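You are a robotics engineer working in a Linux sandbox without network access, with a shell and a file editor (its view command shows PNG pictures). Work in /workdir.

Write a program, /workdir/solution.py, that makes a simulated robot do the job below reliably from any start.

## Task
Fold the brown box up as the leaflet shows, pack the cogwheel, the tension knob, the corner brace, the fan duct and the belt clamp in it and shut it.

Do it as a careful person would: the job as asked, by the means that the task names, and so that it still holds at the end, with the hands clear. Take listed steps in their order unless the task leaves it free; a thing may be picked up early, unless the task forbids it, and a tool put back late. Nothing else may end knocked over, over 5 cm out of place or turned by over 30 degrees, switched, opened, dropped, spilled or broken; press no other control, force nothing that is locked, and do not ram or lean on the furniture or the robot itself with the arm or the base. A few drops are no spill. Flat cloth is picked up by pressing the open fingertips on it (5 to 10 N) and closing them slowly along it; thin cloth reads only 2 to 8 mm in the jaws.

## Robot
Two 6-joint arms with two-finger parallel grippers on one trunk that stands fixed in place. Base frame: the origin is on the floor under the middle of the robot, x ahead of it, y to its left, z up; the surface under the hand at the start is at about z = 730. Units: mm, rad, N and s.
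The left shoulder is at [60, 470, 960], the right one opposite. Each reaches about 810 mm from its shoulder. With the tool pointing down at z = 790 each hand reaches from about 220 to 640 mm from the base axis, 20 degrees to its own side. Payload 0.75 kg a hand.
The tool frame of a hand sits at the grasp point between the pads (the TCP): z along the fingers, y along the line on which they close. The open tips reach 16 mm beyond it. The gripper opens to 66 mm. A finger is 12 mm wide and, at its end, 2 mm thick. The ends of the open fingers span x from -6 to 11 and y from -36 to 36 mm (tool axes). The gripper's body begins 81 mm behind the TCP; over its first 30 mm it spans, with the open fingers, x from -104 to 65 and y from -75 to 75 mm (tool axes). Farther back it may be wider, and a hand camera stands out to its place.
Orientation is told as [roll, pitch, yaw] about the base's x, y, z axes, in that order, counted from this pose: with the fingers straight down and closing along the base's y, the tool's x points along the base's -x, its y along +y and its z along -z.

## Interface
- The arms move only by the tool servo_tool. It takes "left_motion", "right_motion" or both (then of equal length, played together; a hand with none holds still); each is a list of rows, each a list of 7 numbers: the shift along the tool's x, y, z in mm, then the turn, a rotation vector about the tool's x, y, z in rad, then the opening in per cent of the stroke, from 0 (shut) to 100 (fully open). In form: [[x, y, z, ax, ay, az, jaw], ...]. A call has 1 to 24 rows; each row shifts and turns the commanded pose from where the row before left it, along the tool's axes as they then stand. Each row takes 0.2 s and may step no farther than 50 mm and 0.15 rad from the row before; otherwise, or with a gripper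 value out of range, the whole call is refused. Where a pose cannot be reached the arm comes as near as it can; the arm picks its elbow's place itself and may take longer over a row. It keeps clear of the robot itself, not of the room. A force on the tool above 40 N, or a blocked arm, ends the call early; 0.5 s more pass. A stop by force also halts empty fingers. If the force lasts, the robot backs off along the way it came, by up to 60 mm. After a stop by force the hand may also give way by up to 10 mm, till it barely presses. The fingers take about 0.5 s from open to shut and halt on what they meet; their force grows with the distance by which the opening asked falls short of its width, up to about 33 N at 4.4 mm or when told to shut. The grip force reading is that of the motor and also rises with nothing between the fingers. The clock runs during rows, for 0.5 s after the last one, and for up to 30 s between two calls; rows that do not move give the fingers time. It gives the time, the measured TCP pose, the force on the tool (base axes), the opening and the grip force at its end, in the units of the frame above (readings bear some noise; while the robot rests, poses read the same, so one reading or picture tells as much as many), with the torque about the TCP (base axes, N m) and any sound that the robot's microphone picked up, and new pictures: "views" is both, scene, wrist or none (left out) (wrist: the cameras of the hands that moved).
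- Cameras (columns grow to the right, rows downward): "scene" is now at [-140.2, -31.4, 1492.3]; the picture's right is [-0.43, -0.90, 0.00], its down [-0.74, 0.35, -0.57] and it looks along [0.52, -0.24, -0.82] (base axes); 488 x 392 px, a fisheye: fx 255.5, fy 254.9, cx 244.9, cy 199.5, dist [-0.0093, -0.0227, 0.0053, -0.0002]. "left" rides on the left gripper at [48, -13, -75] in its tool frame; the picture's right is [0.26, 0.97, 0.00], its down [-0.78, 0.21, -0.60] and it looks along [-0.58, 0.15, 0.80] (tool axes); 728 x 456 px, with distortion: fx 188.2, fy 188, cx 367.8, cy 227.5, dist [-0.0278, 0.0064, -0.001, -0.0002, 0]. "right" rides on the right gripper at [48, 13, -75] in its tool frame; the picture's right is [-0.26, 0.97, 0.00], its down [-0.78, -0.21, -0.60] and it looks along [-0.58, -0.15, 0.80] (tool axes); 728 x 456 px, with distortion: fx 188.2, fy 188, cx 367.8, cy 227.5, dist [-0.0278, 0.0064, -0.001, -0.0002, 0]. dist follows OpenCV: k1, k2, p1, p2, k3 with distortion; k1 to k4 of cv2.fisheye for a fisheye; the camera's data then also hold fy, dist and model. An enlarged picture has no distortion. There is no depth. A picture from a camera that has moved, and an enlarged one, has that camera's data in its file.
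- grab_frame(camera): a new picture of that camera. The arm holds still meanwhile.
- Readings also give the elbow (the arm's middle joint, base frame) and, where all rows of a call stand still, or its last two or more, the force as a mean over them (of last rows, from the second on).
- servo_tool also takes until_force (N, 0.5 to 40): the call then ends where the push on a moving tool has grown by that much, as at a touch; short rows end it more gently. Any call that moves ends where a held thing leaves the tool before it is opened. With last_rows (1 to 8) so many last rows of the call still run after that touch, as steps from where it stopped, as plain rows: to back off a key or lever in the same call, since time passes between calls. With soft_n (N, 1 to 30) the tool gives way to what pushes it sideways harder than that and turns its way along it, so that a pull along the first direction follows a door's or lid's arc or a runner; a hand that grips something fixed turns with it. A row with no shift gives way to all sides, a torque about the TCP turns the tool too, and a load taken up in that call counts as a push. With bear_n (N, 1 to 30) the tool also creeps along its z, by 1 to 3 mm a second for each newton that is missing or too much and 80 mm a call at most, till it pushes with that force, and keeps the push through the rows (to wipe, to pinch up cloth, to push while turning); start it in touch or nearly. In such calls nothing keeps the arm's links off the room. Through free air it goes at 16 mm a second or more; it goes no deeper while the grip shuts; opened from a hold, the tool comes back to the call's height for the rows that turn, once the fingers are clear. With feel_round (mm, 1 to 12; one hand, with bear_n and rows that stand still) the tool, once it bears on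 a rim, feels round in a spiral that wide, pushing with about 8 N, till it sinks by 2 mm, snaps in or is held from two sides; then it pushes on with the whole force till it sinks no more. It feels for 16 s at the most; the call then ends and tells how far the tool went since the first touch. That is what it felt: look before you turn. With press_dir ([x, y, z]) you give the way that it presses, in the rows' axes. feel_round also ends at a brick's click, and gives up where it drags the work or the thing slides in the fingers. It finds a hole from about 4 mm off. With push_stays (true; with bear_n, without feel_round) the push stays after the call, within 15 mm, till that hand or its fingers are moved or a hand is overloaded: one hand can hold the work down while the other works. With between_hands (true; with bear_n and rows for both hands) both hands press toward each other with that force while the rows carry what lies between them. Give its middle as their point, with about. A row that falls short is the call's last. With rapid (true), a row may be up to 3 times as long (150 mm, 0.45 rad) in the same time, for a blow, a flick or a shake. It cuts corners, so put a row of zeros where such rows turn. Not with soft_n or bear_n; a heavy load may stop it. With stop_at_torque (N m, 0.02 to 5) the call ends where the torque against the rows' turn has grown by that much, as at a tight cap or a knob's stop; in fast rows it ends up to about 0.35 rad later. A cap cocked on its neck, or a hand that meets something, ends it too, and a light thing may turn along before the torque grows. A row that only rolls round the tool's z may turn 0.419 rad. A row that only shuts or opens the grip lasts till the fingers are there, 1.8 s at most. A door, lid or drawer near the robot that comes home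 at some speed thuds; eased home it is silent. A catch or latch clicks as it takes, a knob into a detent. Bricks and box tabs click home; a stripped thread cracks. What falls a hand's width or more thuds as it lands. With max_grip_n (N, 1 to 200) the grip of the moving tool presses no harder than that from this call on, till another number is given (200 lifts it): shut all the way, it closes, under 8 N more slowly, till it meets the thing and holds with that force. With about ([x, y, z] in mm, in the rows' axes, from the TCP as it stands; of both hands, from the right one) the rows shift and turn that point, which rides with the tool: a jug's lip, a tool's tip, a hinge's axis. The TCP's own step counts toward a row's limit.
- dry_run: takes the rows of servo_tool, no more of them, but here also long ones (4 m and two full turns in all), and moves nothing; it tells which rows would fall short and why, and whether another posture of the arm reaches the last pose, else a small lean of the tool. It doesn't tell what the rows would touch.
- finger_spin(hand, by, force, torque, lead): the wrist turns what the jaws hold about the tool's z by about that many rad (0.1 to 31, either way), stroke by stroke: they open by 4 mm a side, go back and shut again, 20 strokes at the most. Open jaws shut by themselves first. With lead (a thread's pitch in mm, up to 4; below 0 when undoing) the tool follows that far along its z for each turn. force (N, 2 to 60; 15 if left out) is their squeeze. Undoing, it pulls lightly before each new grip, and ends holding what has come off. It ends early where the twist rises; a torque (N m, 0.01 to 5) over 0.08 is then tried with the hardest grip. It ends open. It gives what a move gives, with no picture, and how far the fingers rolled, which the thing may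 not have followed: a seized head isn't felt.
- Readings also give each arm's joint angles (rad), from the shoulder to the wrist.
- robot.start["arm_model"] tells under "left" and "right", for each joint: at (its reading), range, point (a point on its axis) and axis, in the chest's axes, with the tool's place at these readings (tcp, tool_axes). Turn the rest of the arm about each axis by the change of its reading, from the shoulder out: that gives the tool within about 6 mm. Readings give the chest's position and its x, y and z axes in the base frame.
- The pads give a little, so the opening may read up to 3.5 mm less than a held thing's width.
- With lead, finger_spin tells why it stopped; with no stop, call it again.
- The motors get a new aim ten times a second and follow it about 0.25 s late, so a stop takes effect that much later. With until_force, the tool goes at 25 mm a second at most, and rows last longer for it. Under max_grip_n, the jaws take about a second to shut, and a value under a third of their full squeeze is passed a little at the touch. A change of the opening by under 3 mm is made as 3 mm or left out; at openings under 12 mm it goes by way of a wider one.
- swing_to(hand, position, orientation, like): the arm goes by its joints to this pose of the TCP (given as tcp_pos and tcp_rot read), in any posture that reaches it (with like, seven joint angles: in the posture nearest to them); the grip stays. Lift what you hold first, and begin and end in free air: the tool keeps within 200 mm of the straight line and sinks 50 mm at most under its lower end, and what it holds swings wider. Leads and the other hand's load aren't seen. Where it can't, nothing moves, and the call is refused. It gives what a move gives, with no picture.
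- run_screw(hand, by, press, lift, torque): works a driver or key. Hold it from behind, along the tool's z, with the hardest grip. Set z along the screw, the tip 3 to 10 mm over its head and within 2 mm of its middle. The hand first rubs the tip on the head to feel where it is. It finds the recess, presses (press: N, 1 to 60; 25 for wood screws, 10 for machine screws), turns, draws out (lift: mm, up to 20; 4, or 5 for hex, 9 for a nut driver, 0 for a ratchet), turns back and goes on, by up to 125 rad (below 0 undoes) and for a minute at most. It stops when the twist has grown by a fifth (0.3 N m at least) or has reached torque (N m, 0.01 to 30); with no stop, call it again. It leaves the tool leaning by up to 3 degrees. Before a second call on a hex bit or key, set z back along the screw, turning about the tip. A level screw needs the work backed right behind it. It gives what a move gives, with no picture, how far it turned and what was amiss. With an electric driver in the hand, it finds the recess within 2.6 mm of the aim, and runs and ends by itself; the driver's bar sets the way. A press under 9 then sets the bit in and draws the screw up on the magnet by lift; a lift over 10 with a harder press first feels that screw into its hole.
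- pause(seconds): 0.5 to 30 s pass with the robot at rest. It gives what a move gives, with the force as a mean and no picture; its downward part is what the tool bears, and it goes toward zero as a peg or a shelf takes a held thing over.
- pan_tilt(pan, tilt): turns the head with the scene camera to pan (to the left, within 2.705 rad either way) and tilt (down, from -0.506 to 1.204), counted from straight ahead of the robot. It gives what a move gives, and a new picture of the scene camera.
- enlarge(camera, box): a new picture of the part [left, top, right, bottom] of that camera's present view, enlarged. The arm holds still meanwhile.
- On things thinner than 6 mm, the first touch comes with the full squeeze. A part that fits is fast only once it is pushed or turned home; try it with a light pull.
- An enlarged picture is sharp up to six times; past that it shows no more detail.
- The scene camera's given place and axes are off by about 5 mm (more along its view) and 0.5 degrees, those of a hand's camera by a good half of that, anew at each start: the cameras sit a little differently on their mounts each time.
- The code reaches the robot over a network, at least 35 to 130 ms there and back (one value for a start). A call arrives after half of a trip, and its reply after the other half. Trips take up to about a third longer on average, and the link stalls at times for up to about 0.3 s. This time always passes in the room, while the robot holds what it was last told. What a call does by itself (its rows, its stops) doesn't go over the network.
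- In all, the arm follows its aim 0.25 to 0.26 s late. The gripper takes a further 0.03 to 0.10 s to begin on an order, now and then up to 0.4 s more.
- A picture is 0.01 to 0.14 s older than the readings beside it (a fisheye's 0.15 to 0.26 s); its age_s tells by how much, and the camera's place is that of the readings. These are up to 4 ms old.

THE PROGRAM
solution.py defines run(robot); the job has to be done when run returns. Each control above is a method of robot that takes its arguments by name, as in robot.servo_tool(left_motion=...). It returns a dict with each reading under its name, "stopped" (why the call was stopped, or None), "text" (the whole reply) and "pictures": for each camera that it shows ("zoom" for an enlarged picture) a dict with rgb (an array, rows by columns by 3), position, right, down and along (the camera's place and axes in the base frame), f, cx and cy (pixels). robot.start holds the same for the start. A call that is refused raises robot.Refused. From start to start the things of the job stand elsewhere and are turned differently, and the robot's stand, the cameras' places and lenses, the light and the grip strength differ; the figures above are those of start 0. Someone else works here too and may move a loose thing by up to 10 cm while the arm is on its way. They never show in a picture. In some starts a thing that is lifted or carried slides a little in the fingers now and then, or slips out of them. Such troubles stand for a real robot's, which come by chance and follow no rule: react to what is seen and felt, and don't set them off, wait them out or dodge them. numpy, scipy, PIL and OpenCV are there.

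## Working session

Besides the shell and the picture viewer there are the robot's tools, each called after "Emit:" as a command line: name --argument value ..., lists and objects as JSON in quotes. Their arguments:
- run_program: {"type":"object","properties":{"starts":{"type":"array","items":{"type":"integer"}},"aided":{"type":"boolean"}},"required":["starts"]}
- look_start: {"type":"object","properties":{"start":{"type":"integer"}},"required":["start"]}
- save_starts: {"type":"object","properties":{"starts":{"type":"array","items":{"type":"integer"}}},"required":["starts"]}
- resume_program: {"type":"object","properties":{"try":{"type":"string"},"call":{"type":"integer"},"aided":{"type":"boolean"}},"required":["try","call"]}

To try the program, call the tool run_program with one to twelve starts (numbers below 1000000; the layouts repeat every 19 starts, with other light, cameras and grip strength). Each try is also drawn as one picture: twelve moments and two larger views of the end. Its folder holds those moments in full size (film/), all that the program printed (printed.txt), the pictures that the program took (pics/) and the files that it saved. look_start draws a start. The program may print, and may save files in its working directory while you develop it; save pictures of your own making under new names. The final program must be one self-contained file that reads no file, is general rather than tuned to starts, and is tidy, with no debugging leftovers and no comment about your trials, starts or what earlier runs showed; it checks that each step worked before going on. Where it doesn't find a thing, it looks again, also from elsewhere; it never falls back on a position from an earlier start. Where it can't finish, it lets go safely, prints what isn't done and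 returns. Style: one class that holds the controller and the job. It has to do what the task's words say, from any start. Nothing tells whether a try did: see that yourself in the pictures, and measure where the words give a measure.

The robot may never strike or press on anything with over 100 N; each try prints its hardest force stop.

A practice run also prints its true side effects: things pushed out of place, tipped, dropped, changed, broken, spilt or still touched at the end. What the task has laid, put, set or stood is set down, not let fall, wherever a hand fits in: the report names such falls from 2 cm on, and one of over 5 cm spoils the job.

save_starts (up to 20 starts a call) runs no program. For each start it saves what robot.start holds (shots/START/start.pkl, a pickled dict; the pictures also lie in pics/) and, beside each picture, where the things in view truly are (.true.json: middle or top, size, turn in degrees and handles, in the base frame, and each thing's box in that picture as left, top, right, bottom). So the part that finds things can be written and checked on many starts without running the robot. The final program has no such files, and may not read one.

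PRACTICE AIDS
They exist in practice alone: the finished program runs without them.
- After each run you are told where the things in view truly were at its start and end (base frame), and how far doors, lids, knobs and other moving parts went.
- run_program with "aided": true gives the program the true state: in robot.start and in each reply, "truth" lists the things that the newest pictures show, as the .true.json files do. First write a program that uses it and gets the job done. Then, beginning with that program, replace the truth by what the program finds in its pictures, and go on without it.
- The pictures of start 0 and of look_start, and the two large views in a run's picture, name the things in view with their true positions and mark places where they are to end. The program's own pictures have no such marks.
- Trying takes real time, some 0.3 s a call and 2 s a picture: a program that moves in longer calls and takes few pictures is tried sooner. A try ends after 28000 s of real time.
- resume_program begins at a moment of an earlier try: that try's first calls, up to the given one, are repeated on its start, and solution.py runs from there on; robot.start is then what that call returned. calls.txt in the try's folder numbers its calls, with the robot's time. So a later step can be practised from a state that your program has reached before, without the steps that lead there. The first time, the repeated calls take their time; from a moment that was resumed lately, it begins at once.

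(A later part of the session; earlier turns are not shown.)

```bash
cd /workdir; for s in 118 119 121 122 123 124 125 129; do ./lg 102_start$s 6 6 | sed 's/.*bend_top/bend_top/' | cut -c1-1500; done
```

```text
##### 102_start118 
== 6 the front wall (call 303) > 306 shift (335,-133,0.7) [0,0,2] > 317 lever inner (335,-145,1.6) [1,0,2]true[0,0,10] > 336 lever inner > 352 shift (335,-134,0.4) [3,0,11]true[0,0,20] > 363 lift_front > 380 carry belt clamp left tilt 0 w 24 from (310,127,-102.0) to [460. 260. 751.]
belt clamp:  (311,129,-106.0) (array([311.9, 128.6]), -105.0, 0) > 392 carry tension knob left tilt 0 w 33 from (388,125,158.0) to [420. 200. 751.]
bend_top (336,-13,0.6) [51,88,46]true[52,57,22] > 447 roll_front sw8,15w33 STOP roll_front self.squeeze_inner(self.sweep_inner()) the inner wall does not close (338,-14,0.2) [50,72,37]true[53,57,48] > 489 roll_front !! 504 (left hand):  40 N STOP roll_front self.squeeze_inner(self.sweep_inner()) (341,-14,0.1) [50,72,32]true[53,57,42] > 518 roll_front !! 533 (left hand):  40 N STOP roll_front self.squeeze_inner(self.sweep_inner()) (343,-15,0.2) [50,72,32]true[53,57,42] > 547 roll_front !! 561 (left hand):  40 N STOP roll_front self.squeeze_inner(self.sweep_inner()) (345,-15,0.1) [51,72,33]true[53,57,44] > 575 roll_front !! 591 (left hand):  40 N STOP roll_front self.squeeze_inner(self.sweep_inner()) (347,-14,-0.1) [51,72,32]true[53,57,42] > 605 roll_front !! 619 (left hand):  40 N STOP roll_front self.squeeze_inner(self.sweep_inner()) (350,-14,-0.2) [51,72,32]true[53,57,43] > 633 roll_front !! 653 (left hand):  44 N STOP roll_front self.squeeze_inner(self.sweep_inner()) (352,-14,-0.4) [52,72,31]true[53,57,42] > 667 roll_front !! 682 (left hand):  40 N STOP roll_front self.squeeze_inner(self.sweep_inner()) (354,-13,-0.2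) [54,72,35]true[53,57,48] > 696 roll_front !! 716 (left hand):  40 N STOP roll_front self.squeeze_inner(self.sweep_inner()) > 726 carry cogwheel left tilt 0 w 30 from (462,111,73.5) to [300. 160. 751.]
cogwheel:  (463,108,152.0) (array([463.9, 106.6]), 20.0, 0) (354,-14,0.6) [54,72,35]true[52,57,48] > 744 roll_front sw8,16w33 :: 771 ['heard: click, click'] sq-1,13w9 st5,14w20 > 778 shift (337,-15,0.6) [91,90,87]true[89,80,98] > 790 press (337,-16,0.5) [90,96,82]
##### 102_start119 
== 6 the front wall (call 221) > 224 shift (333,-130,0.0) [0,0,1] > 236 lever inner (333,-145,0.9) [1,0,7] > 256 lift_front > 273 carry corner brace left tilt 0 w 40 from (408,145,-24.0) to [487.  187.5 751. ]
bend_top (332,-11,-0.3) [52,85,36]true[53,53,11] > 328 roll_front sw9,13w33 :: 352 ['heard: click, click'] sq1,11w9 st4,13w21 (335,-11,-1.0) [90,87,91]true[89,81,98] > 364 press (335,-11,-1.0) [89,96,84]
##### 102_start121 
== 6 the front wall (call 250) > 253 carry cogwheel left tilt 0 w 40 from (313,88,128.0) to [420. 180. 751.]
cogwheel:  (313,90,-158.0) (array([311.9,  89.6]), -22.0, 0) > 267 shift (336,-132,0.3) [0,0,1] > 278 lever inner (336,-144,0.7) [0,0,1]true[0,0,11] > 297 lever inner > 313 shift (337,-129,0.3) [1,4,13]true[0,0,22] > 324 lift_front > 341 carry belt clamp left tilt 0 w 24 from (433,87,32.0) to [320. 180. 751.]
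bend_top (340,-11,0.1) [51,58,28]true[52,57,23] > 395 roll_front sw9,14w33 !! 419 (left hand): the held thing left the tool; the commanded pose is now the measured one !! 421 (left hand): the held thing left the tool; the commanded pose is now the measured one !! 423 (left hand): the held thing left the tool; the commanded pose is now the measured one STOP roll_front self.squeeze_inner(self.sweep_inner()) the inner wall does not close (344,-9,-0.0) [54,58,37] > 437 roll_front sw7,15w33 :: 467 ['heard: click, click'] sq-1,15w9 st5,17w21 (346,-10,-0.6) [89,90,89]true[89,80,98] > 478 press (346,-10,-0.4) [90,94,85]
##### 102_start122 
== 6 the front wall (call 448) > 451 shift (332,-131,0.3) [1,0,1] > 462 lever inner (332,-146,1.1) [2,0,6] > 481 lift_front > 498 carry tension knob left tilt 0 w 33 from (281,136,112.0) to [420. 220. 751.]
bend_top !! 549 pause stopped (left hand):  40 N (343,-11,-0.7) [50,58,31]true[52,53,29] > 561 roll_front sw7,17w33 sq-1,12w9 :: 588 ['heard: click, click'] st4,13w21 (347,-13,-1.0) [87,91,89]true[90,80,99] > 599 press (347,-12,-0.9) [89,91,89]true[90,80,99]
##### 102_start123 
== 6 the front wall (call 234) > 237 carry belt clamp left tilt 0 w 24 from (296,59,-102.0) to [320. 160. 751.]
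belt clamp:  (297,60,78.0) (array([295.2,  60.3]), -101.0, 0) > 251 shift (332,-129,0.0) [1,0,0] > 262 lever inner (331,-143,0.7) [3,0,6]true[0,0,12] > 281 lift_front > 298 carry belt clamp left tilt 0 w 24 from (318,161,122.0) to [360. 200. 751.]
bend_top (334,-8,-0.4) [55,47,29]true[52,57,14] > 353 roll_front sw9,15w34 !! 374 (left hand): the held thing left the tool; the commanded pose is now the measured one !! 375 (left hand):  40 N !! 377 (left hand): the held thing left the tool; the commanded pose is now the measured one STOP roll_front self.squeeze_inner(self.sweep_inner()) the inner wall does not close (332,-6,-0.7) [56,58,39] > 391 roll_front sw15,7w33 :: 420 ['heard: click, click'] sq0,13w9 st6,14w21 (330,-6,-1.3) [90,87,91]true[89,81,98] > 431 press (330,-7,-1.4) [90,91,89]true[89,94,85]
##### 102_start124 
== 6 the front wall (call 246) > 249 carry corner brace left tilt 0 w 40 from (300,101,-30.0) to [307.5 167.  751. ]
corner brace:  (298,99,-28.0) (array([300.4, 100.6]), -29.0, 0) > 264 shift (333,-134,0.3) [0,0,2] > 276 lever inner (332,-152,1.3) [0,4,3]true[0,1,9] > 296 lift_front > 313 carry belt clamp left tilt 0 w 24 from (386,119,132.0) to [440. 240. 751.]
bend_top (327,-10,-0.1) [54,85,46]true[53,58,14] > 370 roll_front sw8,15w33 :: 396 ['heard: click, click'] sq2,14w9 st6,15w21 (325,-10,-0.6) [89,96,84]true[89,81,98] > 407 press (326,-9,-0.6) [90,91,88]
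##### 102_start125 
== 6 the front wall (call 269) > 272 carry fan duct left tilt 0 w 40 from (370,88,46.0) to [400. 200. 751.]
fan duct:  (370,87,46.0) (array([369.3,  88.2]), 46.0, 0) > 286 shift (334,-133,-0.1) [0,0,1] > 297 lever inner (334,-147,0.4) [1,0,1]true[0,0,8] > 316 lever inner > 332 shift (334,-132,0.0) [0,4,10]true[0,0,18] > 343 lift_front > 360 carry tension knob left tilt 0 w 33 from (300,162,-54.0) to [300. 240. 751.]
bend_top (335,-10,0.0) [52,85,45]true[52,57,21] > 415 roll_front sw9,16w33 !! 436 (left hand): the held thing left the tool; the commanded pose is now the measured one !! 438 (left hand): the held thing left the tool; the commanded pose is now the measured one !! 441 (left hand): the held thing left the tool; the commanded pose is now the measured one STOP roll_front self.squeeze_inner(self.sweep_inner()) the inner wall does not close (335,-8,-0.6) [54,58,39] > 455 roll_front sw9,15w33 :: 489 ['heard: click, click'] sq2,9w9 st7,9w21 (337,-9,-1.1) [89,91,88]true[89,81,98] > 501 press (337,-10,-1.3) [90,93,85]
##### 102_start129 
== 6 the front wall (call 291) > 294 carry corner brace left tilt 0 w 40 from (340,98,-152.0) to [473.   72.5 751. ]
corner brace:  (338,99,-150.0) (array([337.1,  97.3]), -150.0, 0) > 308 shift (338,-131,0.0) [0,1,0] > 319 lever inner (337,-143,0.4) [0,4,8]true[0,0,12] > 338 lift_front > 355 carry tension knob left tilt 0 w 33 from (402,161,-54.0) to [440. 220. 751.]
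tension knob:  (400,162,-172.0) (array([399.1, 161.3]), -18.0, 0) > 367 carry belt clamp left tilt 10 w 30 from (239,105,63.4) to [382.4 198.6 751.8]
belt clamp:  (231,107,152.0) (array([231.1, 106.3]), -29.0, 0) > 379 carry corner brace left tilt 0 w 40 from (462,78,148.0) to [567.  172.5 751. ]
bend_top (343,-8,-0.1) [49,27,62]true[53,58,14] > 435 roll_front sw7,15w33 :: 464 ['heard: click, click'] sq-0,12w9 st5,13w21 (347,-7,-0.9) [90,90,88]true[89,82,97] > 476 press (347,-8,-0.9) [90,91,88]
```

```bash
cd /workdir; for d in runs/097_start*; do s=${d##*start}; ./lg 097_start$s 6 6 | tr '\n' ' ' | sed 's/.*bend_top/bend_top/' | cut -c1-700; echo; done; cat old/src_ctx15/roll.py | sed -n 120,178p
```

```text
bend_top (340,-14,0.0) [54,85,36]true[53,53,13] > 376 roll_front !! 402 (left hand):  40 N !! 403 (left hand):  40 N > 419 shift (336,-10,0.0) [89,86,94]true[90,75,104] > 431 press :: 434 ['heard: click, click'] (336,-10,0.0) [89,90,90] 

bend_top (330,-11,0.9) [55,44,37]true[53,57,20] > 452 roll_front > 485 shift (334,-10,0.6) [89,90,89]true[90,78,101] > 497 press !! 500 (right hand):  40 N STOP press self.pin("right", self.in_box(y, z, 0, style), 60, force) (334,-10,0.4) [89,96,83] 

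bend_top (332,-13,-0.1) [52,85,44]true[53,58,17] > 370 roll_front !! 396 (left hand):  40 N ?? locate 411 q 0.13 moved 66 (272,14,8.2) ?? locate 411 q 0.40 moved 169 (235,126,2.4) ?? locate 413 q 0.11 moved 47 (319,32,-8.1) ?? locate 413 q 0.08 moved 202 (498,103,-35.1) ?? locate 415 q 0.08 moved 67 (294,42,-9.4) ?? locate 415 q 0.12 moved 108 (313,94,-18.5) ?? locate 417 q 0.11 moved 62 (282,24,-4.7) ?? locate 417 q 0.39 moved 181 (232,139,1.5) ?? locate 419 q 0.17 moved 44 (295,10,-0.1) ?? locate 419 q 0.05 moved 203 (501,101,-39.4) ?? locate 421 q 0.11 moved 57 (295,31,-12.8) ?? locate 421 q 0.12 moved 114 (314,100,-17.6) FAILED Unfinished('the box is not to be seen') ['fold_front:self.br

bend_top (339,-11,0.0) [51,58,29]true[52,56,24] q [91,75,60] > 433 roll_front > 469 shift (336,-10,0.0) [88,90,90]true[90,78,101] > 481 press :: 484 ['heard: click, click'] (336,-8,0.0) [90,93,85] 

bend_top (328,-7,-1.1) [53,58,38]true[52,57,34] > 423 roll_front !! 440 (left hand):  40 N STOP roll_front self.squeeze_inner(self.sweep_inner()) (329,-7,-1.9) [53,58,38]true[52,57,34] > 453 roll_front > 488 shift (332,-11,-0.4) [89,96,83]true[90,78,101] > 500 press :: 503 ['heard: click, click'] (332,-11,-0.4) [89,99,80]true[89,91,88] 

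bend_top (329,-9,-0.0) [51,85,40]true[52,57,28] > 368 roll_front !! 394 (left hand):  40 N > 410 shift (333,-11,-0.1) [88,90,89]true[90,72,107] > 422 press :: 425 ['heard: click, click'] (333,-11,-0.1) [89,96,83]true[89,89,90] 

bend_top (330,-11,0.7) [52,85,47]true[52,54,18] > 411 roll_front !! 437 (left hand):  40 N !! 438 (left hand):  53 N > 454 shift (331,-13,0.1) [90,90,87]true[90,77,102] > 466 press :: 469 ['heard: click, click'] (332,-13,0.1) [90,91,86] 

bend_top (335,-11,0.9) [54,58,35] > 363 roll_front :: 385 ['heard: click, click'] (336,-14,0.4) [90,90,89]true[89,81,98] > 397 press (335,-14,0.6) [90,90,89] 

bend_top (336,-11,-0.6) [54,58,36] > 362 roll_front > 394 shift (335,-10,-0.3) [89,90,88]true[90,78,101] > 406 press !! 409 (right hand):  40 N STOP press self.pin("right", self.in_box(y, z, 0, style), 60, force) (335,-10,-0.1) [89,96,82] 

bend_top (332,-11,0.7) [54,58,38]true[53,57,34] > 378 roll_front :: 399 ['heard: click, click'] (332,-10,0.3) [88,93,86]true[89,81,98] > 411 press (333,-10,0.3) [89,99,79]true[89,94,85] 

bend_top (331,-9,-0.4) [55,58,36] > 368 roll_front !! 393 (left hand):  40 N STOP roll_front self.seat_tabs() (334,-24,-1.9) [90,90,88]true[90,78,101] > 406 press :: 409 ['heard: click, click'] (333,-24,-1.6) [90,91,87] 

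bend_top (338,-12,-1.1) [54,44,37]true[53,57,18] > 419 roll_front !! 446 (left hand):  40 N :: 447 ['heard: click, click'] STOP roll_front self.seat_tabs() > 455 shift (336,-10,-0.9) [89,90,89]true[90,80,99] > 467 press (335,-10,-0.9) [89,91,89]true[89,94,85] 

        self.leave_side()

    def sweep_inner(self):
        """Sweeps the inner wall down with the inner fingertip; tells how far below its aim the hand had to be sent."""
        start, fold = self.angle("front"), self.angle("inner")

        def at(front, fold, force=0):
            y = np.interp(fold / DEG, (100, 150), (155, 168))
            tip = self.on_inner(front, fold, y) + (2 * max(np.cos(fold), 0), 0)
            outer = self.on_inner(front, 0, 126.6)[0] + np.interp(fold / DEG, (120, 150), (12, 7))
            lean = np.interp((front + fold) / DEG, (90, 180, 244), (-35, -15, -3))
            gap = np.clip((outer - tip[0]) / np.cos(lean * DEG), 14, 62)
            return self.over_front(tip + gap * vec(np.cos(lean * DEG), np.sin(lean * DEG)), lean, gap,
                                   force * 27 / (y - 128), max(90 - fold / DEG, 0))

        first, gap, _ = at(start - 16 * DEG, fold)
        self.travel("left", frame(p=15 * self.box[:3, 1] + 45 * Z) @ first, gap)
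        self.move("left", [(first, gap)], 80)
        self.move("left", [at(a, fold) for a in np.linspace(start, np.pi / 2, 4)], 40)
        return self.follow("left", [at(np.pi / 2, b, 8.5) for b in np.linspace(fold, 152 * DEG, 7)[1:]])[2]

    def squeeze_inner(self, lower):
        """Squeezes the inner wall against the front wall; where its tabs jam on the floor, with a deeper hold."""
        for force in (0, 12, 16, 20):
            with suppress(Stopped):
                if force:
                    self.move("left", [self.over_front((3, 5), 0, 34, force)], 25, rest=3)
                z, push = (self.outer_tip()[1], 4) if force else (13 + lower, 6)
                self.move("left", [(self.over_front((1.5, z), 0, 10)[0], 0, -push * Z)], 25, rest=4)
            if self.now["left_width"] < 11:
                T = self.over_front((1.5, min(self.outer_tip()[1], 13)), 0, 10)[0]
                self.move("left", [(T, 0, -19 * Z)], 40, rest=2, grip=11)
                return
        raise Stopped("the inner wall does not close")

    def seat_tabs(self):
        """Rocks the pinch inward, so that the inner fingertip drags the inner wall down till its tabs click home."""
        inner = self.outer_tip() - (9, 0)
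        T, gap, _ = self.over_front(inner + (9, 0), 0, 9)
        for lean in (6, 12, 18, 22):
            across = vec(np.cos(lean * DEG), np.sin(lean * DEG))
            wider = across @ (9, 48 - inner[1])
            rocked = self.over_front(inner + wider * across, lean, wider)[0]
            if self.clicks < 2 and self.joints_for("left", rocked) is not None:
                T, gap = rocked, wider
                self.move("left", [(T, 0, -23 * Z)], 12, rest=4)
        self.move("left", [(T, gap + 12, -8 * Z)], 20, rest=2)

    def roll_front(self):
        """Rolls the inner wall down with the left hand and gets its tabs into their slots."""
        self.hold_side(vec(0, 0, -10))
        try:
            self.squeeze_inner(self.sweep_inner())
            self.leave_side()
            self.seat_tabs()
        finally:                                                     # the fingers open wide, as the inner wall may spring up
            z = self.outer_tip()[1]
            self.move("left", [self.over_front((8, z + up), 0, STROKE) for up in (4, 70)], 60)
```

```bash
cd /workdir; sed -n 1,140p src/head.py
```

```text
"""Folds the flat brown box as its leaflet shows, packs five parts in it and shuts it."""
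from contextlib import suppress
from itertools import product
from operator import itemgetter

import cv2
import numpy as np
from scipy.ndimage import gaussian_filter1d
from scipy.spatial import cKDTree
from scipy.spatial.transform import Rotation

cv2.setNumThreads(1)

# ---- the robot (mm, rad; joints: waist, shoulder, elbow, forearm roll, wrist pitch, wrist roll)
HANDS = ("right", "left")
SIDE = {"right": 1, "left": -1}
UPPER_ARM, ELBOW_KINK, FOREARM, HAND_LENGTH = 305.85, 0.196, 300.0, 200.0
JOINT_LOW = np.array([-3.05, -1.81, 0.3, -3.05, -1.83, -3.05])
JOINT_HIGH = np.array([3.05, 1.22, 3.1, 3.05, 2.19, 3.05])
JOINT_STIFFNESS = np.array([120.0, 200, 230, 50, 50, 20])     # N m / rad
DOWN = np.diag([-1.0, 1.0, -1.0])
STROKE, TIP = 66.0, 16.0
TABLE = 730.0
PLATE_EDGE, PLATE_TOP = 190.0, 840.0                          # the robot's own mounting plate, with a margin
LEAFLET_FOOT = 535.0                                          # a leaning leaflet may stand from here on
HAND_HULL = np.array([(x, y, z) for x in (-35, 27) for y in (-78, 78) for z in (-72, -105)]
                     + [(58, 0, -70), (-107, 20, -88), (-107, -20, -88), (-107, 0, -130)], float)
OPEN_FINGER = np.array([(x, y, 18) for x in (-8, 14) for y in (31, 39)] + [(x, y, -40) for x in (-30, 27) for y in (31, 80)], float)
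X, Y, Z = np.eye(3)
DEG = np.pi / 180

# ---- the blank, lying flat: x across it, y toward the front wall, z up from the table
CARD = 3.0


def both_sides(name, parent, hinge, axis, outline):
    """The far (+x) panel and its mirror image, the near (-x) one."""
    return {name + s: (parent + s if parent == "side" else parent, (k * hinge[0], hinge[1]),
                       (axis[0], k * axis[1]), [(k * x, y) for x, y in outline])
            for s, k in (("+", 1), ("-", -1))}


def across(*half):
    return list(half) + [(-x, y) for x, y in reversed(half)]


# name: (parent, point on the crease, axis of the fold, outline)
PANELS = {
    "base": (None, (0, 0), (1, 0), across((86.5, -81.5), (86.5, 81.5))),
    **both_sides("side", "base", (86.5, 0), (0, -1), [(86.5, -78), (131.5, -78), (131.5, 78.3), (86.5, 78.3)]),
    **both_sides("front ear", "side", (0, 78.3), (1, 0),
                 [(89.5, 78.3), (129.5, 78.3), (129.5, 118), (120, 137), (89.5, 137)]),
    **both_sides("back ear", "side", (0, -78), (-1, 0),
                 [(89.5, -78), (129.5, -78), (129.5, -109.5), (120, -130), (89.5, -130)]),
    "front": ("base", (0, 81.5), (1, 0), across((87, 81.5), (87, 126.6))),
    "top": ("front", (0, 126.6), (1, 0), across((84, 126.6), (84, 133.4))),
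    "inner": ("top", (0, 133.4), (1, 0),
              across((83.5, 133.4), (80.5, 176), (64, 176), (62, 179.5), (32, 179.5), (30, 176))),
    "back": ("base", (0, -81.5), (-1, 0), across((87, -81.5), (87, -127))),
    "lid": ("back", (0, -127), (-1, 0), across((82, -127), (82, -279))),
    **both_sides("wing", "lid", (82, 0), (0, -1),
                 [(82, -132), (95, -140), (107, -153), (118.5, -172), (118.5, -257), (82, -270)]),
    "flap": ("lid", (0, -279), (-1, 0), across((77, -279), (66, -315))),
}
# the panels that are lifted from the table: the middle of the crease and the length to the free edge
FLAPS = {"side+": ((86.5, 0), 45), "side-": ((-86.5, 0), 45), "wing+": ((82, -215), 36.5),
         "wing-": ((-82, -215), 36.5), "flap": ((0, -279), 36), "inner": ((0, 130), 46)}
# the dark creases, slits and slots of the flat blank: (from, to, width)
DARK_LINES = [((-25, 81.5), (25, 81.5), 5), ((-84, -81.5), (84, -81.5), 5), ((-80, 130), (80, 130), 11),
              ((-80, -126.3), (80, -126.3), 6), ((-76, -278), (76, -278), 5)] + [
    ((k * a[0], a[1]), (k * b[0], b[1]), w) for k in (1, -1) for a, b, w in (
        ((86.5, -76), (86.5, 76), 5), ((90, 78.4), (129, 78.4), 5), ((90, -78), (129, -78), 5),
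        ((81.6, -134), (81.6, -268), 5), ((88.3, 80), (88.3, 126), 2.5), ((88.3, -80), (88.3, -126), 2.5),
        ((31, 75.2), (64, 75.2), 3.5))]

# for each panel the points to look at, and from which side
LOOKOUTS = {"side": [((128, 0), (1, 0))], "wing": [((115, -215), (1, 0))], "flap": [((0, -312), (0, -1))],
            "front ear": [((0, 120), (0, 1))], "back ear": [((0, -120), (0, -1))],
            "inner": [((0, 165), (0, 1)), ((0, 40), (0, -1))], "base": [], "back": [((0, -40), (0, 1))],
            "open lid": [((0, 85), (0, 1))], "lid": [((0, 85), (0, 1))]}
# where the box is slid to, so that the arms reach what they work on: (x, y) of its middle
NEAR_EDGE_SPOT, EAR_SPOT, INNER_SPOT, FRONT_SPOT = (390, -162), (365, -185), (335, -130), (335, -10)
WING_SPOT, BACK_SPOT, PACKING_SPOT = (335, -100), (325, -108), (335, -10)
PLACES_IN_BOX = [(48, -32), (-48, -32), (48, 26), (-48, 26), (0, -3)]


# ---- the parts
def prism(outline, height):
    return [(x, y, z) for x, y in outline for z in (0, height)]


def disc(radius, height):
    return prism([(radius * np.cos(a), radius * np.sin(a)) for a in np.arange(24) * 15 * DEG], height)


# name: (colour as shares of red, green and blue, with the wood's as white; corners;
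#        grips as (x, y, heading of the closing line, width))
PARTS = {
    "cogwheel": ((0.10, 0.27, 0.63), disc(20.5, 11) + disc(8, 17), [(0, 0, a, 40) for a in range(0, 180, 15)]),
    "tension knob": ((0.64, 0.15, 0.21), disc(17, 17), [(0, 0, a, 33) for a in range(0, 180, 15)]),
    "corner brace": ((0.18, 0.47, 0.35), prism([(-20, -20), (20, -20), (20, -12), (-12, 20), (-20, 20)], 18),
                     [(0, -15, 0, 40), (-15, 0, 90, 40)]),
    "fan duct": ((0.57, 0.34, 0.09), prism([(-19, -20), (19, -20), (19, 1), (11, 20), (-11, 20), (-19, 1)], 17),
                 [(0, -8, 0, 38), (0, 0, 90, 40)]),
    "belt clamp": ((0.42, 0.44, 0.14), prism(across((21, -12), (21, 12)), 17), [(0, 0, 90, 24), (0, 0, 0, 42)]),
}
WOOD, GREY = (0.333, 0.333, 0.333), (0.24, 0.31, 0.45)
PART_GRIP = 20

by_score = itemgetter(0)


class Unfinished(Exception):
    """A step could not be done."""


class Stopped(Exception):
    """A motion was cut short, or can't be made."""


def vec(*v):
    return np.array(v, float)


def unit(v):
    return v / np.linalg.norm(v, axis=-1, keepdims=True)


def turn(v):
    """The rotation matrix of a rotation vector."""
    return cv2.Rodrigues(np.asarray(v, float))[0]


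def rotvec(R):
    return Rotation.from_matrix(R).as_rotvec()


def frame(R=None, p=(0, 0, 0)):
    T = np.eye(4)
    T[:3, 3] = p
```

```bash
cd /workdir; ls runs | tail -30; for r in 098 099 100 101; do for d in runs/${r}_*; do echo "### $d"; head -c 5000 $d/log.txt | cut -c1-170 | head -70; done; done
```

```text
095_start105
096_start105
097_start104
097_start105
097_start106
097_start108
097_start110
097_start111
097_start112
097_start113
097_start114
097_start115
097_start116
097_start117
098_start106
099_start111
100_start106
101_start106
102_start118
102_start119
102_start120
102_start121
102_start122
102_start123
102_start124
102_start125
102_start126
102_start127
102_start128
102_start129
### runs/098_start106
   > 370 roll_front 
     373r -40,26 w40 F-7,6 (332,-13,0.0) 53,58,17
     374r -39,26 w2 F0,9  53,58,17
     376l 127,33|83,47 w46 F7,8  49,92,24
     377l 91,40|51,46 w41 F20,20  79,85,21
     378l 90,40|50,46 w41 F12,24  80,85,21
     379l 90,40|49,46 w41 F5,37  80,84,21
     380l 90,39|49,46 w42 F-2,26  80,84,21
     381l 89,40|49,46 w40 F-1,26  81,84,21
     382l 89,40|49,46 w40 F-6,23  81,84,21
     383l 89,39|49,45 w40 F-11,21  81,84,21
     384l 89,39|49,45 w40 F8,26  81,84,21
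     385l 90,39|50,45 w40 F7,27  81,84,21
     386l 90,39|50,45 w40 F7,27  81,84,21
     387l 89,40|49,45 w40 F12,24  81,83,21
     388l 89,40|49,46 w40 F11,26  81,83,22
     389l 89,40|49,46 w40 F10,25  81,82,22
     390l 88,40|49,46 w40 F12,29  81,81,24
     391l 90,40|50,46 w40 F11,29 (332,-14,0.0) 81,80,25
     392l 89,41|50,46 w40 F10,29  81,79,26
     393l 89,41|49,46 w40 F10,30  82,78,28
     394l 89,41|50,46 w39 F12,29  82,76,30
     395l 89,41|50,46 w39 F12,29  82,74,32
   !! 396 servo_tool stopped in row 4 (left hand): the force on the tool passed its limit at 40 N (the readings are from after the 
     396l 89,39|46,43 w44 F-8,1  82,71,41
     397l 91,3|56,3 w34 F11,12 (333,-14,0.0) 89,97,61
     398l 83,3|75,3 w8 F-13,1 (333,-15,0.0) 90,71,109
     399l 84,3|75,3 w9 F0,16  90,73,107
     400r -101,111 w30 F7,-5  90,73,107
     401l 84,4|75,3 w9 F6,20 (333,-14,0.0) 90,75,106
     402l 86,5|75,3 w12 F13,22  91,75,105
     403l 90,7|75,3 w15 F16,23  91,76,104
     404l 93,9|76,3 w18 F18,23 (334,-15,-1.0) 91,76,105
     405l 109,16|75,3 w37 F17,7 (336,-19,0.0) 90,77,104
     406l 118,86|52,86 w66 F1,-6 (338,-39,0.0) 90,78,101
{'name': 'brown box', 'centre': [341.0, -40.0, 731.0], 'size': [173.0, 163.0, 3.0], 'yaw': -180.0, 'tilt': 0, 'foot_top_z': [730.0, 733.0]}
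### runs/099_start111
   > 770 close_lid 
     775r -291,48 w50 F-2,6 (333,-9,0.0) 30,-1,65,89,90
     778r -87,60 w50 F-8,4  91,3,65,89,90
     780r -36,83|-89,45 w66 F-7,6 (333,-8,0.0) 90,52,65,89,90
     781l 120,103 w50 F-7,-6  91,53,65,89,90
     782r -33,67|-90,34 w66 F-8,5 (333,-6,0.0) 91,69,65,89,90
     slope 18.7
     783l 100,94 w50 F7,4  91,69,65,89,90
     784l 83,75 w50 F9,5 (334,-7,0.0) 91,71,76,89,90
     785l 77,74 w50 F10,4 (334,-12,0.0) 87,77,82,89,90
     786l 76,72 w50 F2,4  86,79,82,89,90
     787l 77,70 w50 F-0,5  86,80,78,89,90
     788r -29,64|-84,32 w64 F-5,-3 (333,-10,0.0) 86,80,82,89,90
     slope 15.9
     789l 69,66 w50 F14,4  86,79,115,89,90
     790l 68,63 w50 F9,5  86,78,116,89,90
     791l 68,62 w50 F3,4 (333,-9,0.0) 86,78,116,89,90
     792l 70,47 w50 F1,5 (333,-10,-1.0) 86,83,111,89,90
     792r -26,60|-84,34 w63 F-9,5  86,83,111,89,90
     793r -27,58|-85,35 w62 F-5,8  86,84,115,89,90
     794l 124,91 w50 F-7,-7 (333,-9,0.0) 87,87,90,89,89
     795r -29,51|-87,31 w61 F-7,6 (333,-11,0.0) 87,91,88,89,89
     slope 3.0
     800r -49,119|-107,98 w61 F9,-4  88,94,86,89,89
     801l 101,104 w50 F-8,-6  88,94,85,89,89
== 12 shutting the lid (call 801)
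807 t1978 lid (335,-12,0.1) [90,90,86]true[88,94,85]
END cpu 10 {'inner': 90, 'side+': 90, 'top': 89, 'front': 89, 'front ear+': 90, 'back': 88, 'back ear+': 90, 'wing+': 89, 'flap': 85, 'lid': 94, 'wing-': 89, 'side-': 89,
### runs/100_start106
   > 370 roll_front 
     373r -40,26 w40 F-7,6 (332,-13,0.0) 53,58,17
     374r -40,26 w2 F6,9 (333,-12,0.0) 53,58,17
     376l 127,33|83,47 w46 F8,7  50,92,24
     377l 92,41|51,47 w42 F21,21 (333,-13,0.0) 79,85,20
     378l 93,40|51,46 w42 F19,24  80,85,20
     379l 90,40|49,46 w42 F9,38  80,85,20
     380l 91,40|49,47 w42 F2,27  81,84,20
     381l 89,40|49,46 w40 F-1,29  81,84,20
     382l 89,40|49,46 w40 F-4,24  81,84,20
     383l 88,40|49,47 w40 F-9,22  81,84,20
     384l 89,40|49,46 w40 F8,28  81,84,20
     385l 88,40|49,46 w40 F7,26  81,84,20
     386l 88,40|49,46 w40 F6,27  81,84,20
     387l 88,40|49,46 w40 F11,26  81,84,20
     388l 88,41|49,47 w40 F10,27  81,83,21
     389l 88,41|49,47 w40 F10,27  81,83,21
     390l 88,41|49,46 w40 F13,28  81,82,22
     391l 89,41|49,46 w40 F13,29 (333,-14,0.0) 82,81,23
     392l 89,41|50,46 w40 F12,30  82,81,24
     393l 88,42|49,47 w39 F12,28  82,79,26
     394l 88,41|49,46 w39 F3,34  82,77,27
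     395l 88,41|49,46 w39 F3,35  82,77,27
   !! 396 servo_tool stopped in row 4 (left hand): the force on the tool passed its limit at 40 N (the readings are from after the 
     396l 88,42|47,46 w40 F-10,4  84,77,26
   !! 397 servo_tool stopped in row 7 (left hand): the force on the tool passed its limit at 40 N (the readings are from after the 
     397l 91,42|48,45 w43 F-8,2 (335,-15,-1.0) 90,74,27
     398l 90,3|57,3 w33 F6,17 (334,-14,-1.0) 89,97,61
     399l 83,7|56,7 w27 F-17,-10 (332,-10,-1.0) 89,97,61
     400l 83,7|74,7 w9 F-14,-4 (335,-13,-1.0) 90,70,110
     401l 83,3|75,3 w9 F-11,18 (333,-12,-1.0) 90,74,107
     402r -104,111 w30 F8,-5  90,75,106
     403l 84,4|75,3 w9 F7,25  90,74,106
     404l 86,5|75,3 w12 F13,24  91,74,107
     405l 89,7|74,3 w15 F16,24 (334,-12,-1.0) 91,74,106
     406l 92,9|74,3 w19 F18,24 (334,-13,-1.0) 91,76,104
     407l 107,17|74,3 w36 F5,11 (336,-16,-1.0) 90,80,100
     408l 117,84|51,84 w66 F0,-6 (338,-36,-2.0) 90,80,99
== 6 the front wall (call 408)
   > 414 shift 
426 t1037 inner (333,-10,-0.4) [90,94,84]true[90,80,99]
   > 426 press 
   :: 429 ['heard: click, click']
437 t1066 inner (334,-10,-0.6) [90,91,87]
END cpu 17 {'front': 89, 'side-': 90, 'top': 94, 'front ear-': 90, 'back': 0, 'side+': 90, 'inner': 86, 'back ear-': 90, 'front ear+': 90, 'lid': 0, 'flap': 0, 'wing+': 0
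### runs/101_start106
   > 370 roll_front 
     373r -40,26 w40 F-6,6 (332,-13,0.0) 53,58,17
     374r -40,27 w2 F4,9 (333,-12,0.0) 53,58,17
     376l 126,33|82,48 w46 F9,8 (332,-12,0.0) 50,92,24
     377l 90,39|49,46 w41 F20,20 (333,-12,0.0) 80,84,22
     378l 91,40|50,46 w41 F12,24 (333,-13,0.0) 80,84,22
     379l 90,39|50,45 w41 F5,36  80,84,22
     380l 90,39|49,46 w41 F-2,26  81,83,22
     381l 89,40|48,46 w41 F-3,29  81,83,22
     382l 89,39|49,45 w41 F-10,20  81,83,22
     383l 89,39|49,45 w41 F-10,21  81,83,22
     384l 90,39|49,45 w41 F8,26  81,83,22
     385l 90,39|49,45 w41 F7,27  81,83,22
     386l 89,39|49,46 w41 F8,27  81,83,22
     387l 89,40|49,46 w41 F12,25  81,82,24
     388l 89,40|48,46 w41 F11,27  81,81,25
     389l 89,40|49,46 w41 F10,26  81,80,25
     390l 89,39|49,45 w41 F13,27  81,79,27
     391l 89,39|49,45 w41 F11,28  81,78,28
     392l 89,40|48,46 w41 F10,28  81,78,28
     393l 89,41|49,46 w40 F9,30  82,76,31
     394l 89,40|49,45 w40 F9,29  82,72,34
     395l 89,40|49,45 w40 F8,31  82,72,35
   !! 396 servo_tool stopped in row 5 (left hand): the force on the tool passed its limit at 40 N (the readings are from after the 
     396l 89,38|46,41 w43 F-7,2  83,50,65
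     397l 90,4|57,3 w33 F12,12 (333,-14,0.0) 88,76,81
     398l 83,7|59,7 w24 F-14,-10 (332,-11,0.0) 88,75,86
     399l 84,12|60,12 w24 F5,-5 (334,-11,-1.0) 88,75,86
     400l 83,10|75,10 w8 F-12,0 (334,-12,-1.0) 90,71,109
     401r -104,111 w30 F7,-6  90,72,109
     402l 83,8|74,7 w9 F6,20 (333,-9,0.0) 90,77,103
   :: 403 ['heard: click, click']
     403l 87,7|75,5 w12 F13,19  91,80,101
     404l 93,15|65,9 w28 F-2,-4 (334,-9,0.0) 90,79,100
     405l 86,83|21,84 w66 F2,-6  90,79,100
== 6 the front wall (call 405)
415 t1014 inner (335,-9,-0.7) [90,91,86]true[90,79,100]
   > 415 press 
426 t1045 inner (334,-10,-0.4) [90,90,89]
END cpu 18 {'front': 89, 'side-': 89, 'top': 91, 'front ear-': 90, 'back': 0, 'side+': 92, 'inner': 88, 'back ear-': 90, 'front ear+': 90, 'lid': 0, 'flap': 0, 'wing+': 1
```

```bash
cd /workdir; ls runs/102_start126 | grep -v "^p0\|^st_" ; sed -n 470,482p runs/102_start126/calls.txt | cut -c1-260; echo; sed -n 400,416p runs/102_start128/calls.txt | cut -c1-200; grep -n "sw\|sq\|^st" runs/102_start128/log.txt | head -5; cat src/lid.py src/look.py
```

```text
calls.txt
film
film.png
log.txt
p1001_W_inner.pkl
p1001_W_inner.png
p1024_S_inner.pkl
p1024_S_inner.png
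p1026_W_inner.pkl
p1026_W_inner.png
p1029_W_inner.pkl
p1029_W_inner.png
p1052_S_inner.pkl
p1052_S_inner.png
p1054_W_inner.pkl
p1054_W_inner.png
p1057_W_inner.pkl
p1057_W_inner.png
p1080_S_inner.pkl
p1080_S_inner.png
p1081_V.pkl
p1081_V.png
p1088_S_inner.pkl
p1088_S_inner.png
p1090_W_inner.pkl
p1090_W_inner.png
p1093_W_inner.pkl
p1093_W_inner.png
p1116_S_inner.pkl
p1116_S_inner.png
p1118_W_inner.pkl
p1118_W_inner.png
p1121_W_inner.pkl
p1121_W_inner.png
p1144_S_inner.pkl
p1144_S_inner.png
p1146_W_inner.pkl
p1146_W_inner.png
p1149_W_inner.pkl
p1149_W_inner.png
p1172_S_inner.pkl
p1172_S_inner.png
p1173_V.pkl
p1173_V.png
p1180_S_inner.pkl
p1180_S_inner.png
p1182_W_inner.pkl
p1182_W_inner.png
p1185_W_inner.pkl
p1185_W_inner.png
pics
printed.txt
solution.py
470 1182.7 s servo_tool
471 1183.7 s servo_tool
472 1185.8 s servo_tool
473 1187.8 s servo_tool
474 1189.1 s servo_tool
475 1190.2 s servo_tool
476 1191.9 s servo_tool
477 1193.8 s servo_tool
478 1195.5 s servo_tool
479 1197.5 s servo_tool
480 1199.7 s servo_tool
481 1201.3 s servo_tool
482 1202.8 s servo_tool

400 1042.7 s servo_tool
401 1045.0 s servo_tool
402 1047.0 s servo_tool
403 1048.2 s servo_tool
404 1049.3 s servo_tool
405 1051.3 s servo_tool
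406 1053.4 s servo_tool
407 1054.6 s servo_tool
408 1055.7 s servo_tool
409 1057.7 s servo_tool
410 1059.8 s servo_tool
411 1061.2 s servo_tool
412 1062.3 s servo_tool
413 1064.3 s servo_tool
414 1066.8 s servo_tool
415 1068.6 s servo_tool
416 1070.4 s servo_tool
58:sw7,14w33
59:   STOP roll_front self.squeeze_inner(self.sweep_inner()) the inner wall does not close
63:   STOP roll_front self.squeeze_inner(self.sweep_inner()) 
67:   STOP roll_front self.squeeze_inner(self.sweep_inner()) 
71:   STOP roll_front self.squeeze_inner(self.sweep_inner()) 

    def raise_back(self):
        """Swings the back wall and the lid up as one, by the far wing, while the left fingers hold the floor down."""
        hand, start, lid, slant = "right", self.angle("back"), self.angle("lid"), 55 * DEG

        def at(s):
            return (self.panel("lid", back=start + s * (95 * DEG - start), lid=lid - s * (15 * DEG + lid))
                    @ tool_pose(vec(82, -180, 16), vec(0, np.cos(slant), -np.sin(slant)), X, (-1, 0)))

        self.park(["right"])
        self.pin("left", self.in_box(5, CARD, 30 * DEG, (-1, 0), x=-48), 8, 22)
        self.travel(hand, at(0) @ frame(p=-55 * Z), 30)
        self.move(hand, [(at(0), 30), (at(0), 0)], 80, rest=3)
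        self.move(hand, [(at(s), 0) for s in np.linspace(0, 1, 9)[1:]], 60)
        self.now = self.robot.pause(seconds=10)
        self.move(hand, [(at(0.8), 0), (at(0.6), 0), (at(0.6), 30), (at(0.6), 30), (at(0.6) @ frame(p=-55 * Z), 30)], 80)
        self.unpin("left")

    def clasp(self, front, rear):
        """The pose and the gap that put the two fingertips at these (y, z) over the box's middle line."""
        closing = vec(0, *(front - rear))
        return self.box @ tool_pose(vec(0, *(front + rear) / 2), np.cross(closing, X), closing), np.linalg.norm(closing)

    def lower_lid(self):
        """Pushes the back wall up from low down and strokes the lid over till its flap hangs above the front wall."""
        def behind(tip, gap=50):
            return self.in_box(*tip, -40 * DEG), gap

        def stroke(angle, lean=40, gap=14, roll=0):
            tip = on_lid(90 * DEG, angle * DEG, -183)
            T, gap = self.clasp(tip, tip - gap * vec(np.cos(lean * DEG), np.sin(lean * DEG)))
            return T @ frame(turn(Z * roll * DEG)), gap, self.box[:3, :3] @ vec(0, np.cos(angle * DEG), -np.sin(angle * DEG)) * 3

        edge = on_lid(self.angle("back"), self.angle("lid"), -279)
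        if edge[0] < -127 and edge[1] < 165:                         # so low an edge would catch under the hand's camera
            path = [edge + (-25, -48), edge + (13, -40), (max(edge[0] + 25, -160), 128), (-85, 122), (-88, 62), (-138, 28)]
        else:
            path = [(min(edge[0], -127) - 55, 10), (-150, 10), (-134, 31)]
        self.travel("right", *behind((path[0][0] - 10, 190)))
        self.move("right", [behind((path[0][0] - 10, path[0][1]))], 100)
        self.move("right", [behind(tip) for tip in path + [(-119, 47), (-100, 56), (-86, 60)]], 45, rest=2)
        self.move("right", [behind((-86, 60), 14), stroke(12, roll=90), stroke(28, roll=90), stroke(32),
                            stroke(43, 37, 65), stroke(56, 35, 65)], 35, rest=1)

    def catch_lid(self):
        """Takes a lid that has sprung open again forward, with one fingertip on it and the other behind the back wall."""
        way = [self.clasp(vec(y + 50, z + 42), vec(y, z)) for y, z in ((-205, 130), (-195, 28), (-112, 28), (-88, 36))]
        self.travel("right", *way[0])
        self.move("right", way[1:2], 100)
        self.move("right", way[2:], 40, rest=1)

    def lid_slope(self):
        """By how many degrees the lid under the right fingertip is still open."""
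        _, y, z = apply(np.linalg.inv(self.box) @ self.pose("right"), (0, self.now["right_width"] / 2, TIP))
        return np.arctan2(z - 48.5, y + 84.5) / DEG

    def tuck_flap(self):
        """Bends the flap in with the left fingertips and takes it down inside the front wall.

        One right fingertip keeps the lid down meanwhile and the other backs the back wall."""
        forward, back = self.box[:3, 1], 87 * DEG

        def hold(slope, *push):
            return self.clasp(on_lid(back, np.pi - back - slope * DEG, -184), vec(-84.5, 33)) + push

        def bend(slope, flap, push=np.zeros(3), clear=0):
            angles = {"back": back, "lid": np.pi - back - slope * DEG, "flap": flap * DEG}
            _, y, z = apply(panel_frames(angles)["flap"], (0, -304, -clear))
            return self.in_box(y + 6, z - 5, 40 * DEG, (-1, 0)), 50, push

        # the flap has to hang steeply, or it slides down past the fingertips
        self.move("right", [hold(28, -3 * Z), hold(17, -4 * Z)], 25, rest=2)
        slope, flap = self.lid_slope(), min(self.angle("flap") / DEG, 65)
        self.move("left", [bend(slope, flap, clear=25)], 80)
        self.move("left", [bend(slope, flap), bend(slope, 65)], 40)
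        self.follow("left", [bend(slope, 88, -4 * forward)])
        self.move("right", [hold(17, 5 * forward - 4 * Z)])
        slope = np.clip(self.lid_slope(), 14, slope)
        ahead = frame(p=self.follow("left", [bend(slope, 103, -7 * forward)]))
        down = [bend(s, 104, -7 * forward - f * Z) for s, f in ((14, 2), (11, 5))]
        with suppress(Stopped):                                      # the left fingertips end on the front wall's top
            self.play({"left": self.track("left", [(ahead @ T, gap, push) for T, gap, push in down], 14),
                       "right": self.track("right", [hold(14, 5 * forward - 7 * Z), hold(9, 4 * forward - 9 * Z)], 8)})
        if apply(self.pose("left"), Z * TIP)[2] > TABLE + 58:
            raise Stopped("the flap stands on the front wall")
        self.move("right", [hold(7, -9 * Z)], rest=2)
        self.unpin("left")
        self.move("right", [hold(5, -8 * Z)], 20, rest=2)
        if self.lid_slope() > 11:
            raise Stopped("the lid does not go down")

    def close_lid(self):
        self.park(["right"])
        self.pin("left", self.in_box(77, 50, 40 * DEG, (-1, 0)), 50, 20)
        if self.angle("back") + self.angle("lid") > 92 * DEG:
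            self.catch_lid()
        else:
            self.lower_lid()
        self.unpin("left")
        self.tuck_flap()
        self.pin("left", self.in_box(55, 50, 40 * DEG, (-1, 0)), 50, 3)
        self.now = self.robot.pause(seconds=20)
        self.unpin("right")
        self.unpin("left")

    def overlook(self, target, outward, slants, height):
        """Takes a hand's camera over a point, to look at it from outside at one of the slants; tells which hand."""
        options = []
        for hand, slant, roll in product(HANDS, slants, (0, 25, -25, 50, -50)):
            R = turn(np.cross(Z, outward) * (slant + 5) * DEG) @ turn(Z * roll * DEG) @ np.array([outward, np.cross(-Z, outward), -Z]).T
            T = frame(R, target + (outward * np.tan(slant * DEG) + Z) * height - R @ self.in_tool[hand][:3, 3])
            options.append((self.strain_of(hand, [T], wrist=0.2) - 0.03 * slant + 0.01 * abs(roll) + (hand == "left"), hand, T))
        cost, hand, T = min(options, key=by_score)
        if cost == np.inf:
            raise Stopped("no camera can be taken there")
        self.park([other for other in HANDS if other != hand])
        self.travel(hand, T, STROKE)
        return hand

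    def views_of(self, points):
        """Views of the points: from the head and, for as long as more are asked for, from a hand at several places."""
        self.park()
        yield self.view("scene", points)
        for x in (260, 420):
            yield self.view(self.overlook(vec(x, np.mean(points, axis=0)[1], TABLE), -X, (0, 10, -10), 330), points)

    def glance(self, name):
        """Finds the box, wherever it has been pushed; gives the view that showed it."""
        for margin in (15, 115):
            for view in self.views_of(self.extent(name, margin)):
                fit = self.locate(view, name, 50, 7.5)
                if fit[0] < 0.75:
                    fit = max(fit, self.locate(view, name, 130, 50), key=by_score)
                if fit[0] > 0.55:
                    _, self.box, self.angles = fit
                    return view
        raise Unfinished("the box is not to be seen")

    def examine(self, view, name):
        """Looks at the named panel from near by, and works out from all views how far it is folded."""
        views, mirror = [view], (-1 if name[-1] == "-" else 1, 1, 1)
        height = max(self.outline(self.box)[:, 2].max() - TABLE + 130, 220)
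        for point, outward in LOOKOUTS[name.rstrip("+-")]:
            point, outward = vec(*point, 0) * mirror, vec(*outward, 0) * mirror
            hand = self.overlook(apply(self.box, point), self.box[:3, :3] @ outward, (20, 15, 10, 5, 0, -5), height)
            corners = [point + outward * a + np.cross(Z, outward) * b + Z * c for a, b, c in product((-150, 35), (-150, 150), (0, 45))]
            views.append(self.view(hand, apply(self.box, corners)))
        self.park(["left"])
        return self.refine(views, name)

    def look(self, name):
        """Finds where the box is and how far the named panel is folded."""
        for _ in range(3):
            if self.examine(self.glance(name), name):
                return
        raise Unfinished("the views of the box do not agree")
```

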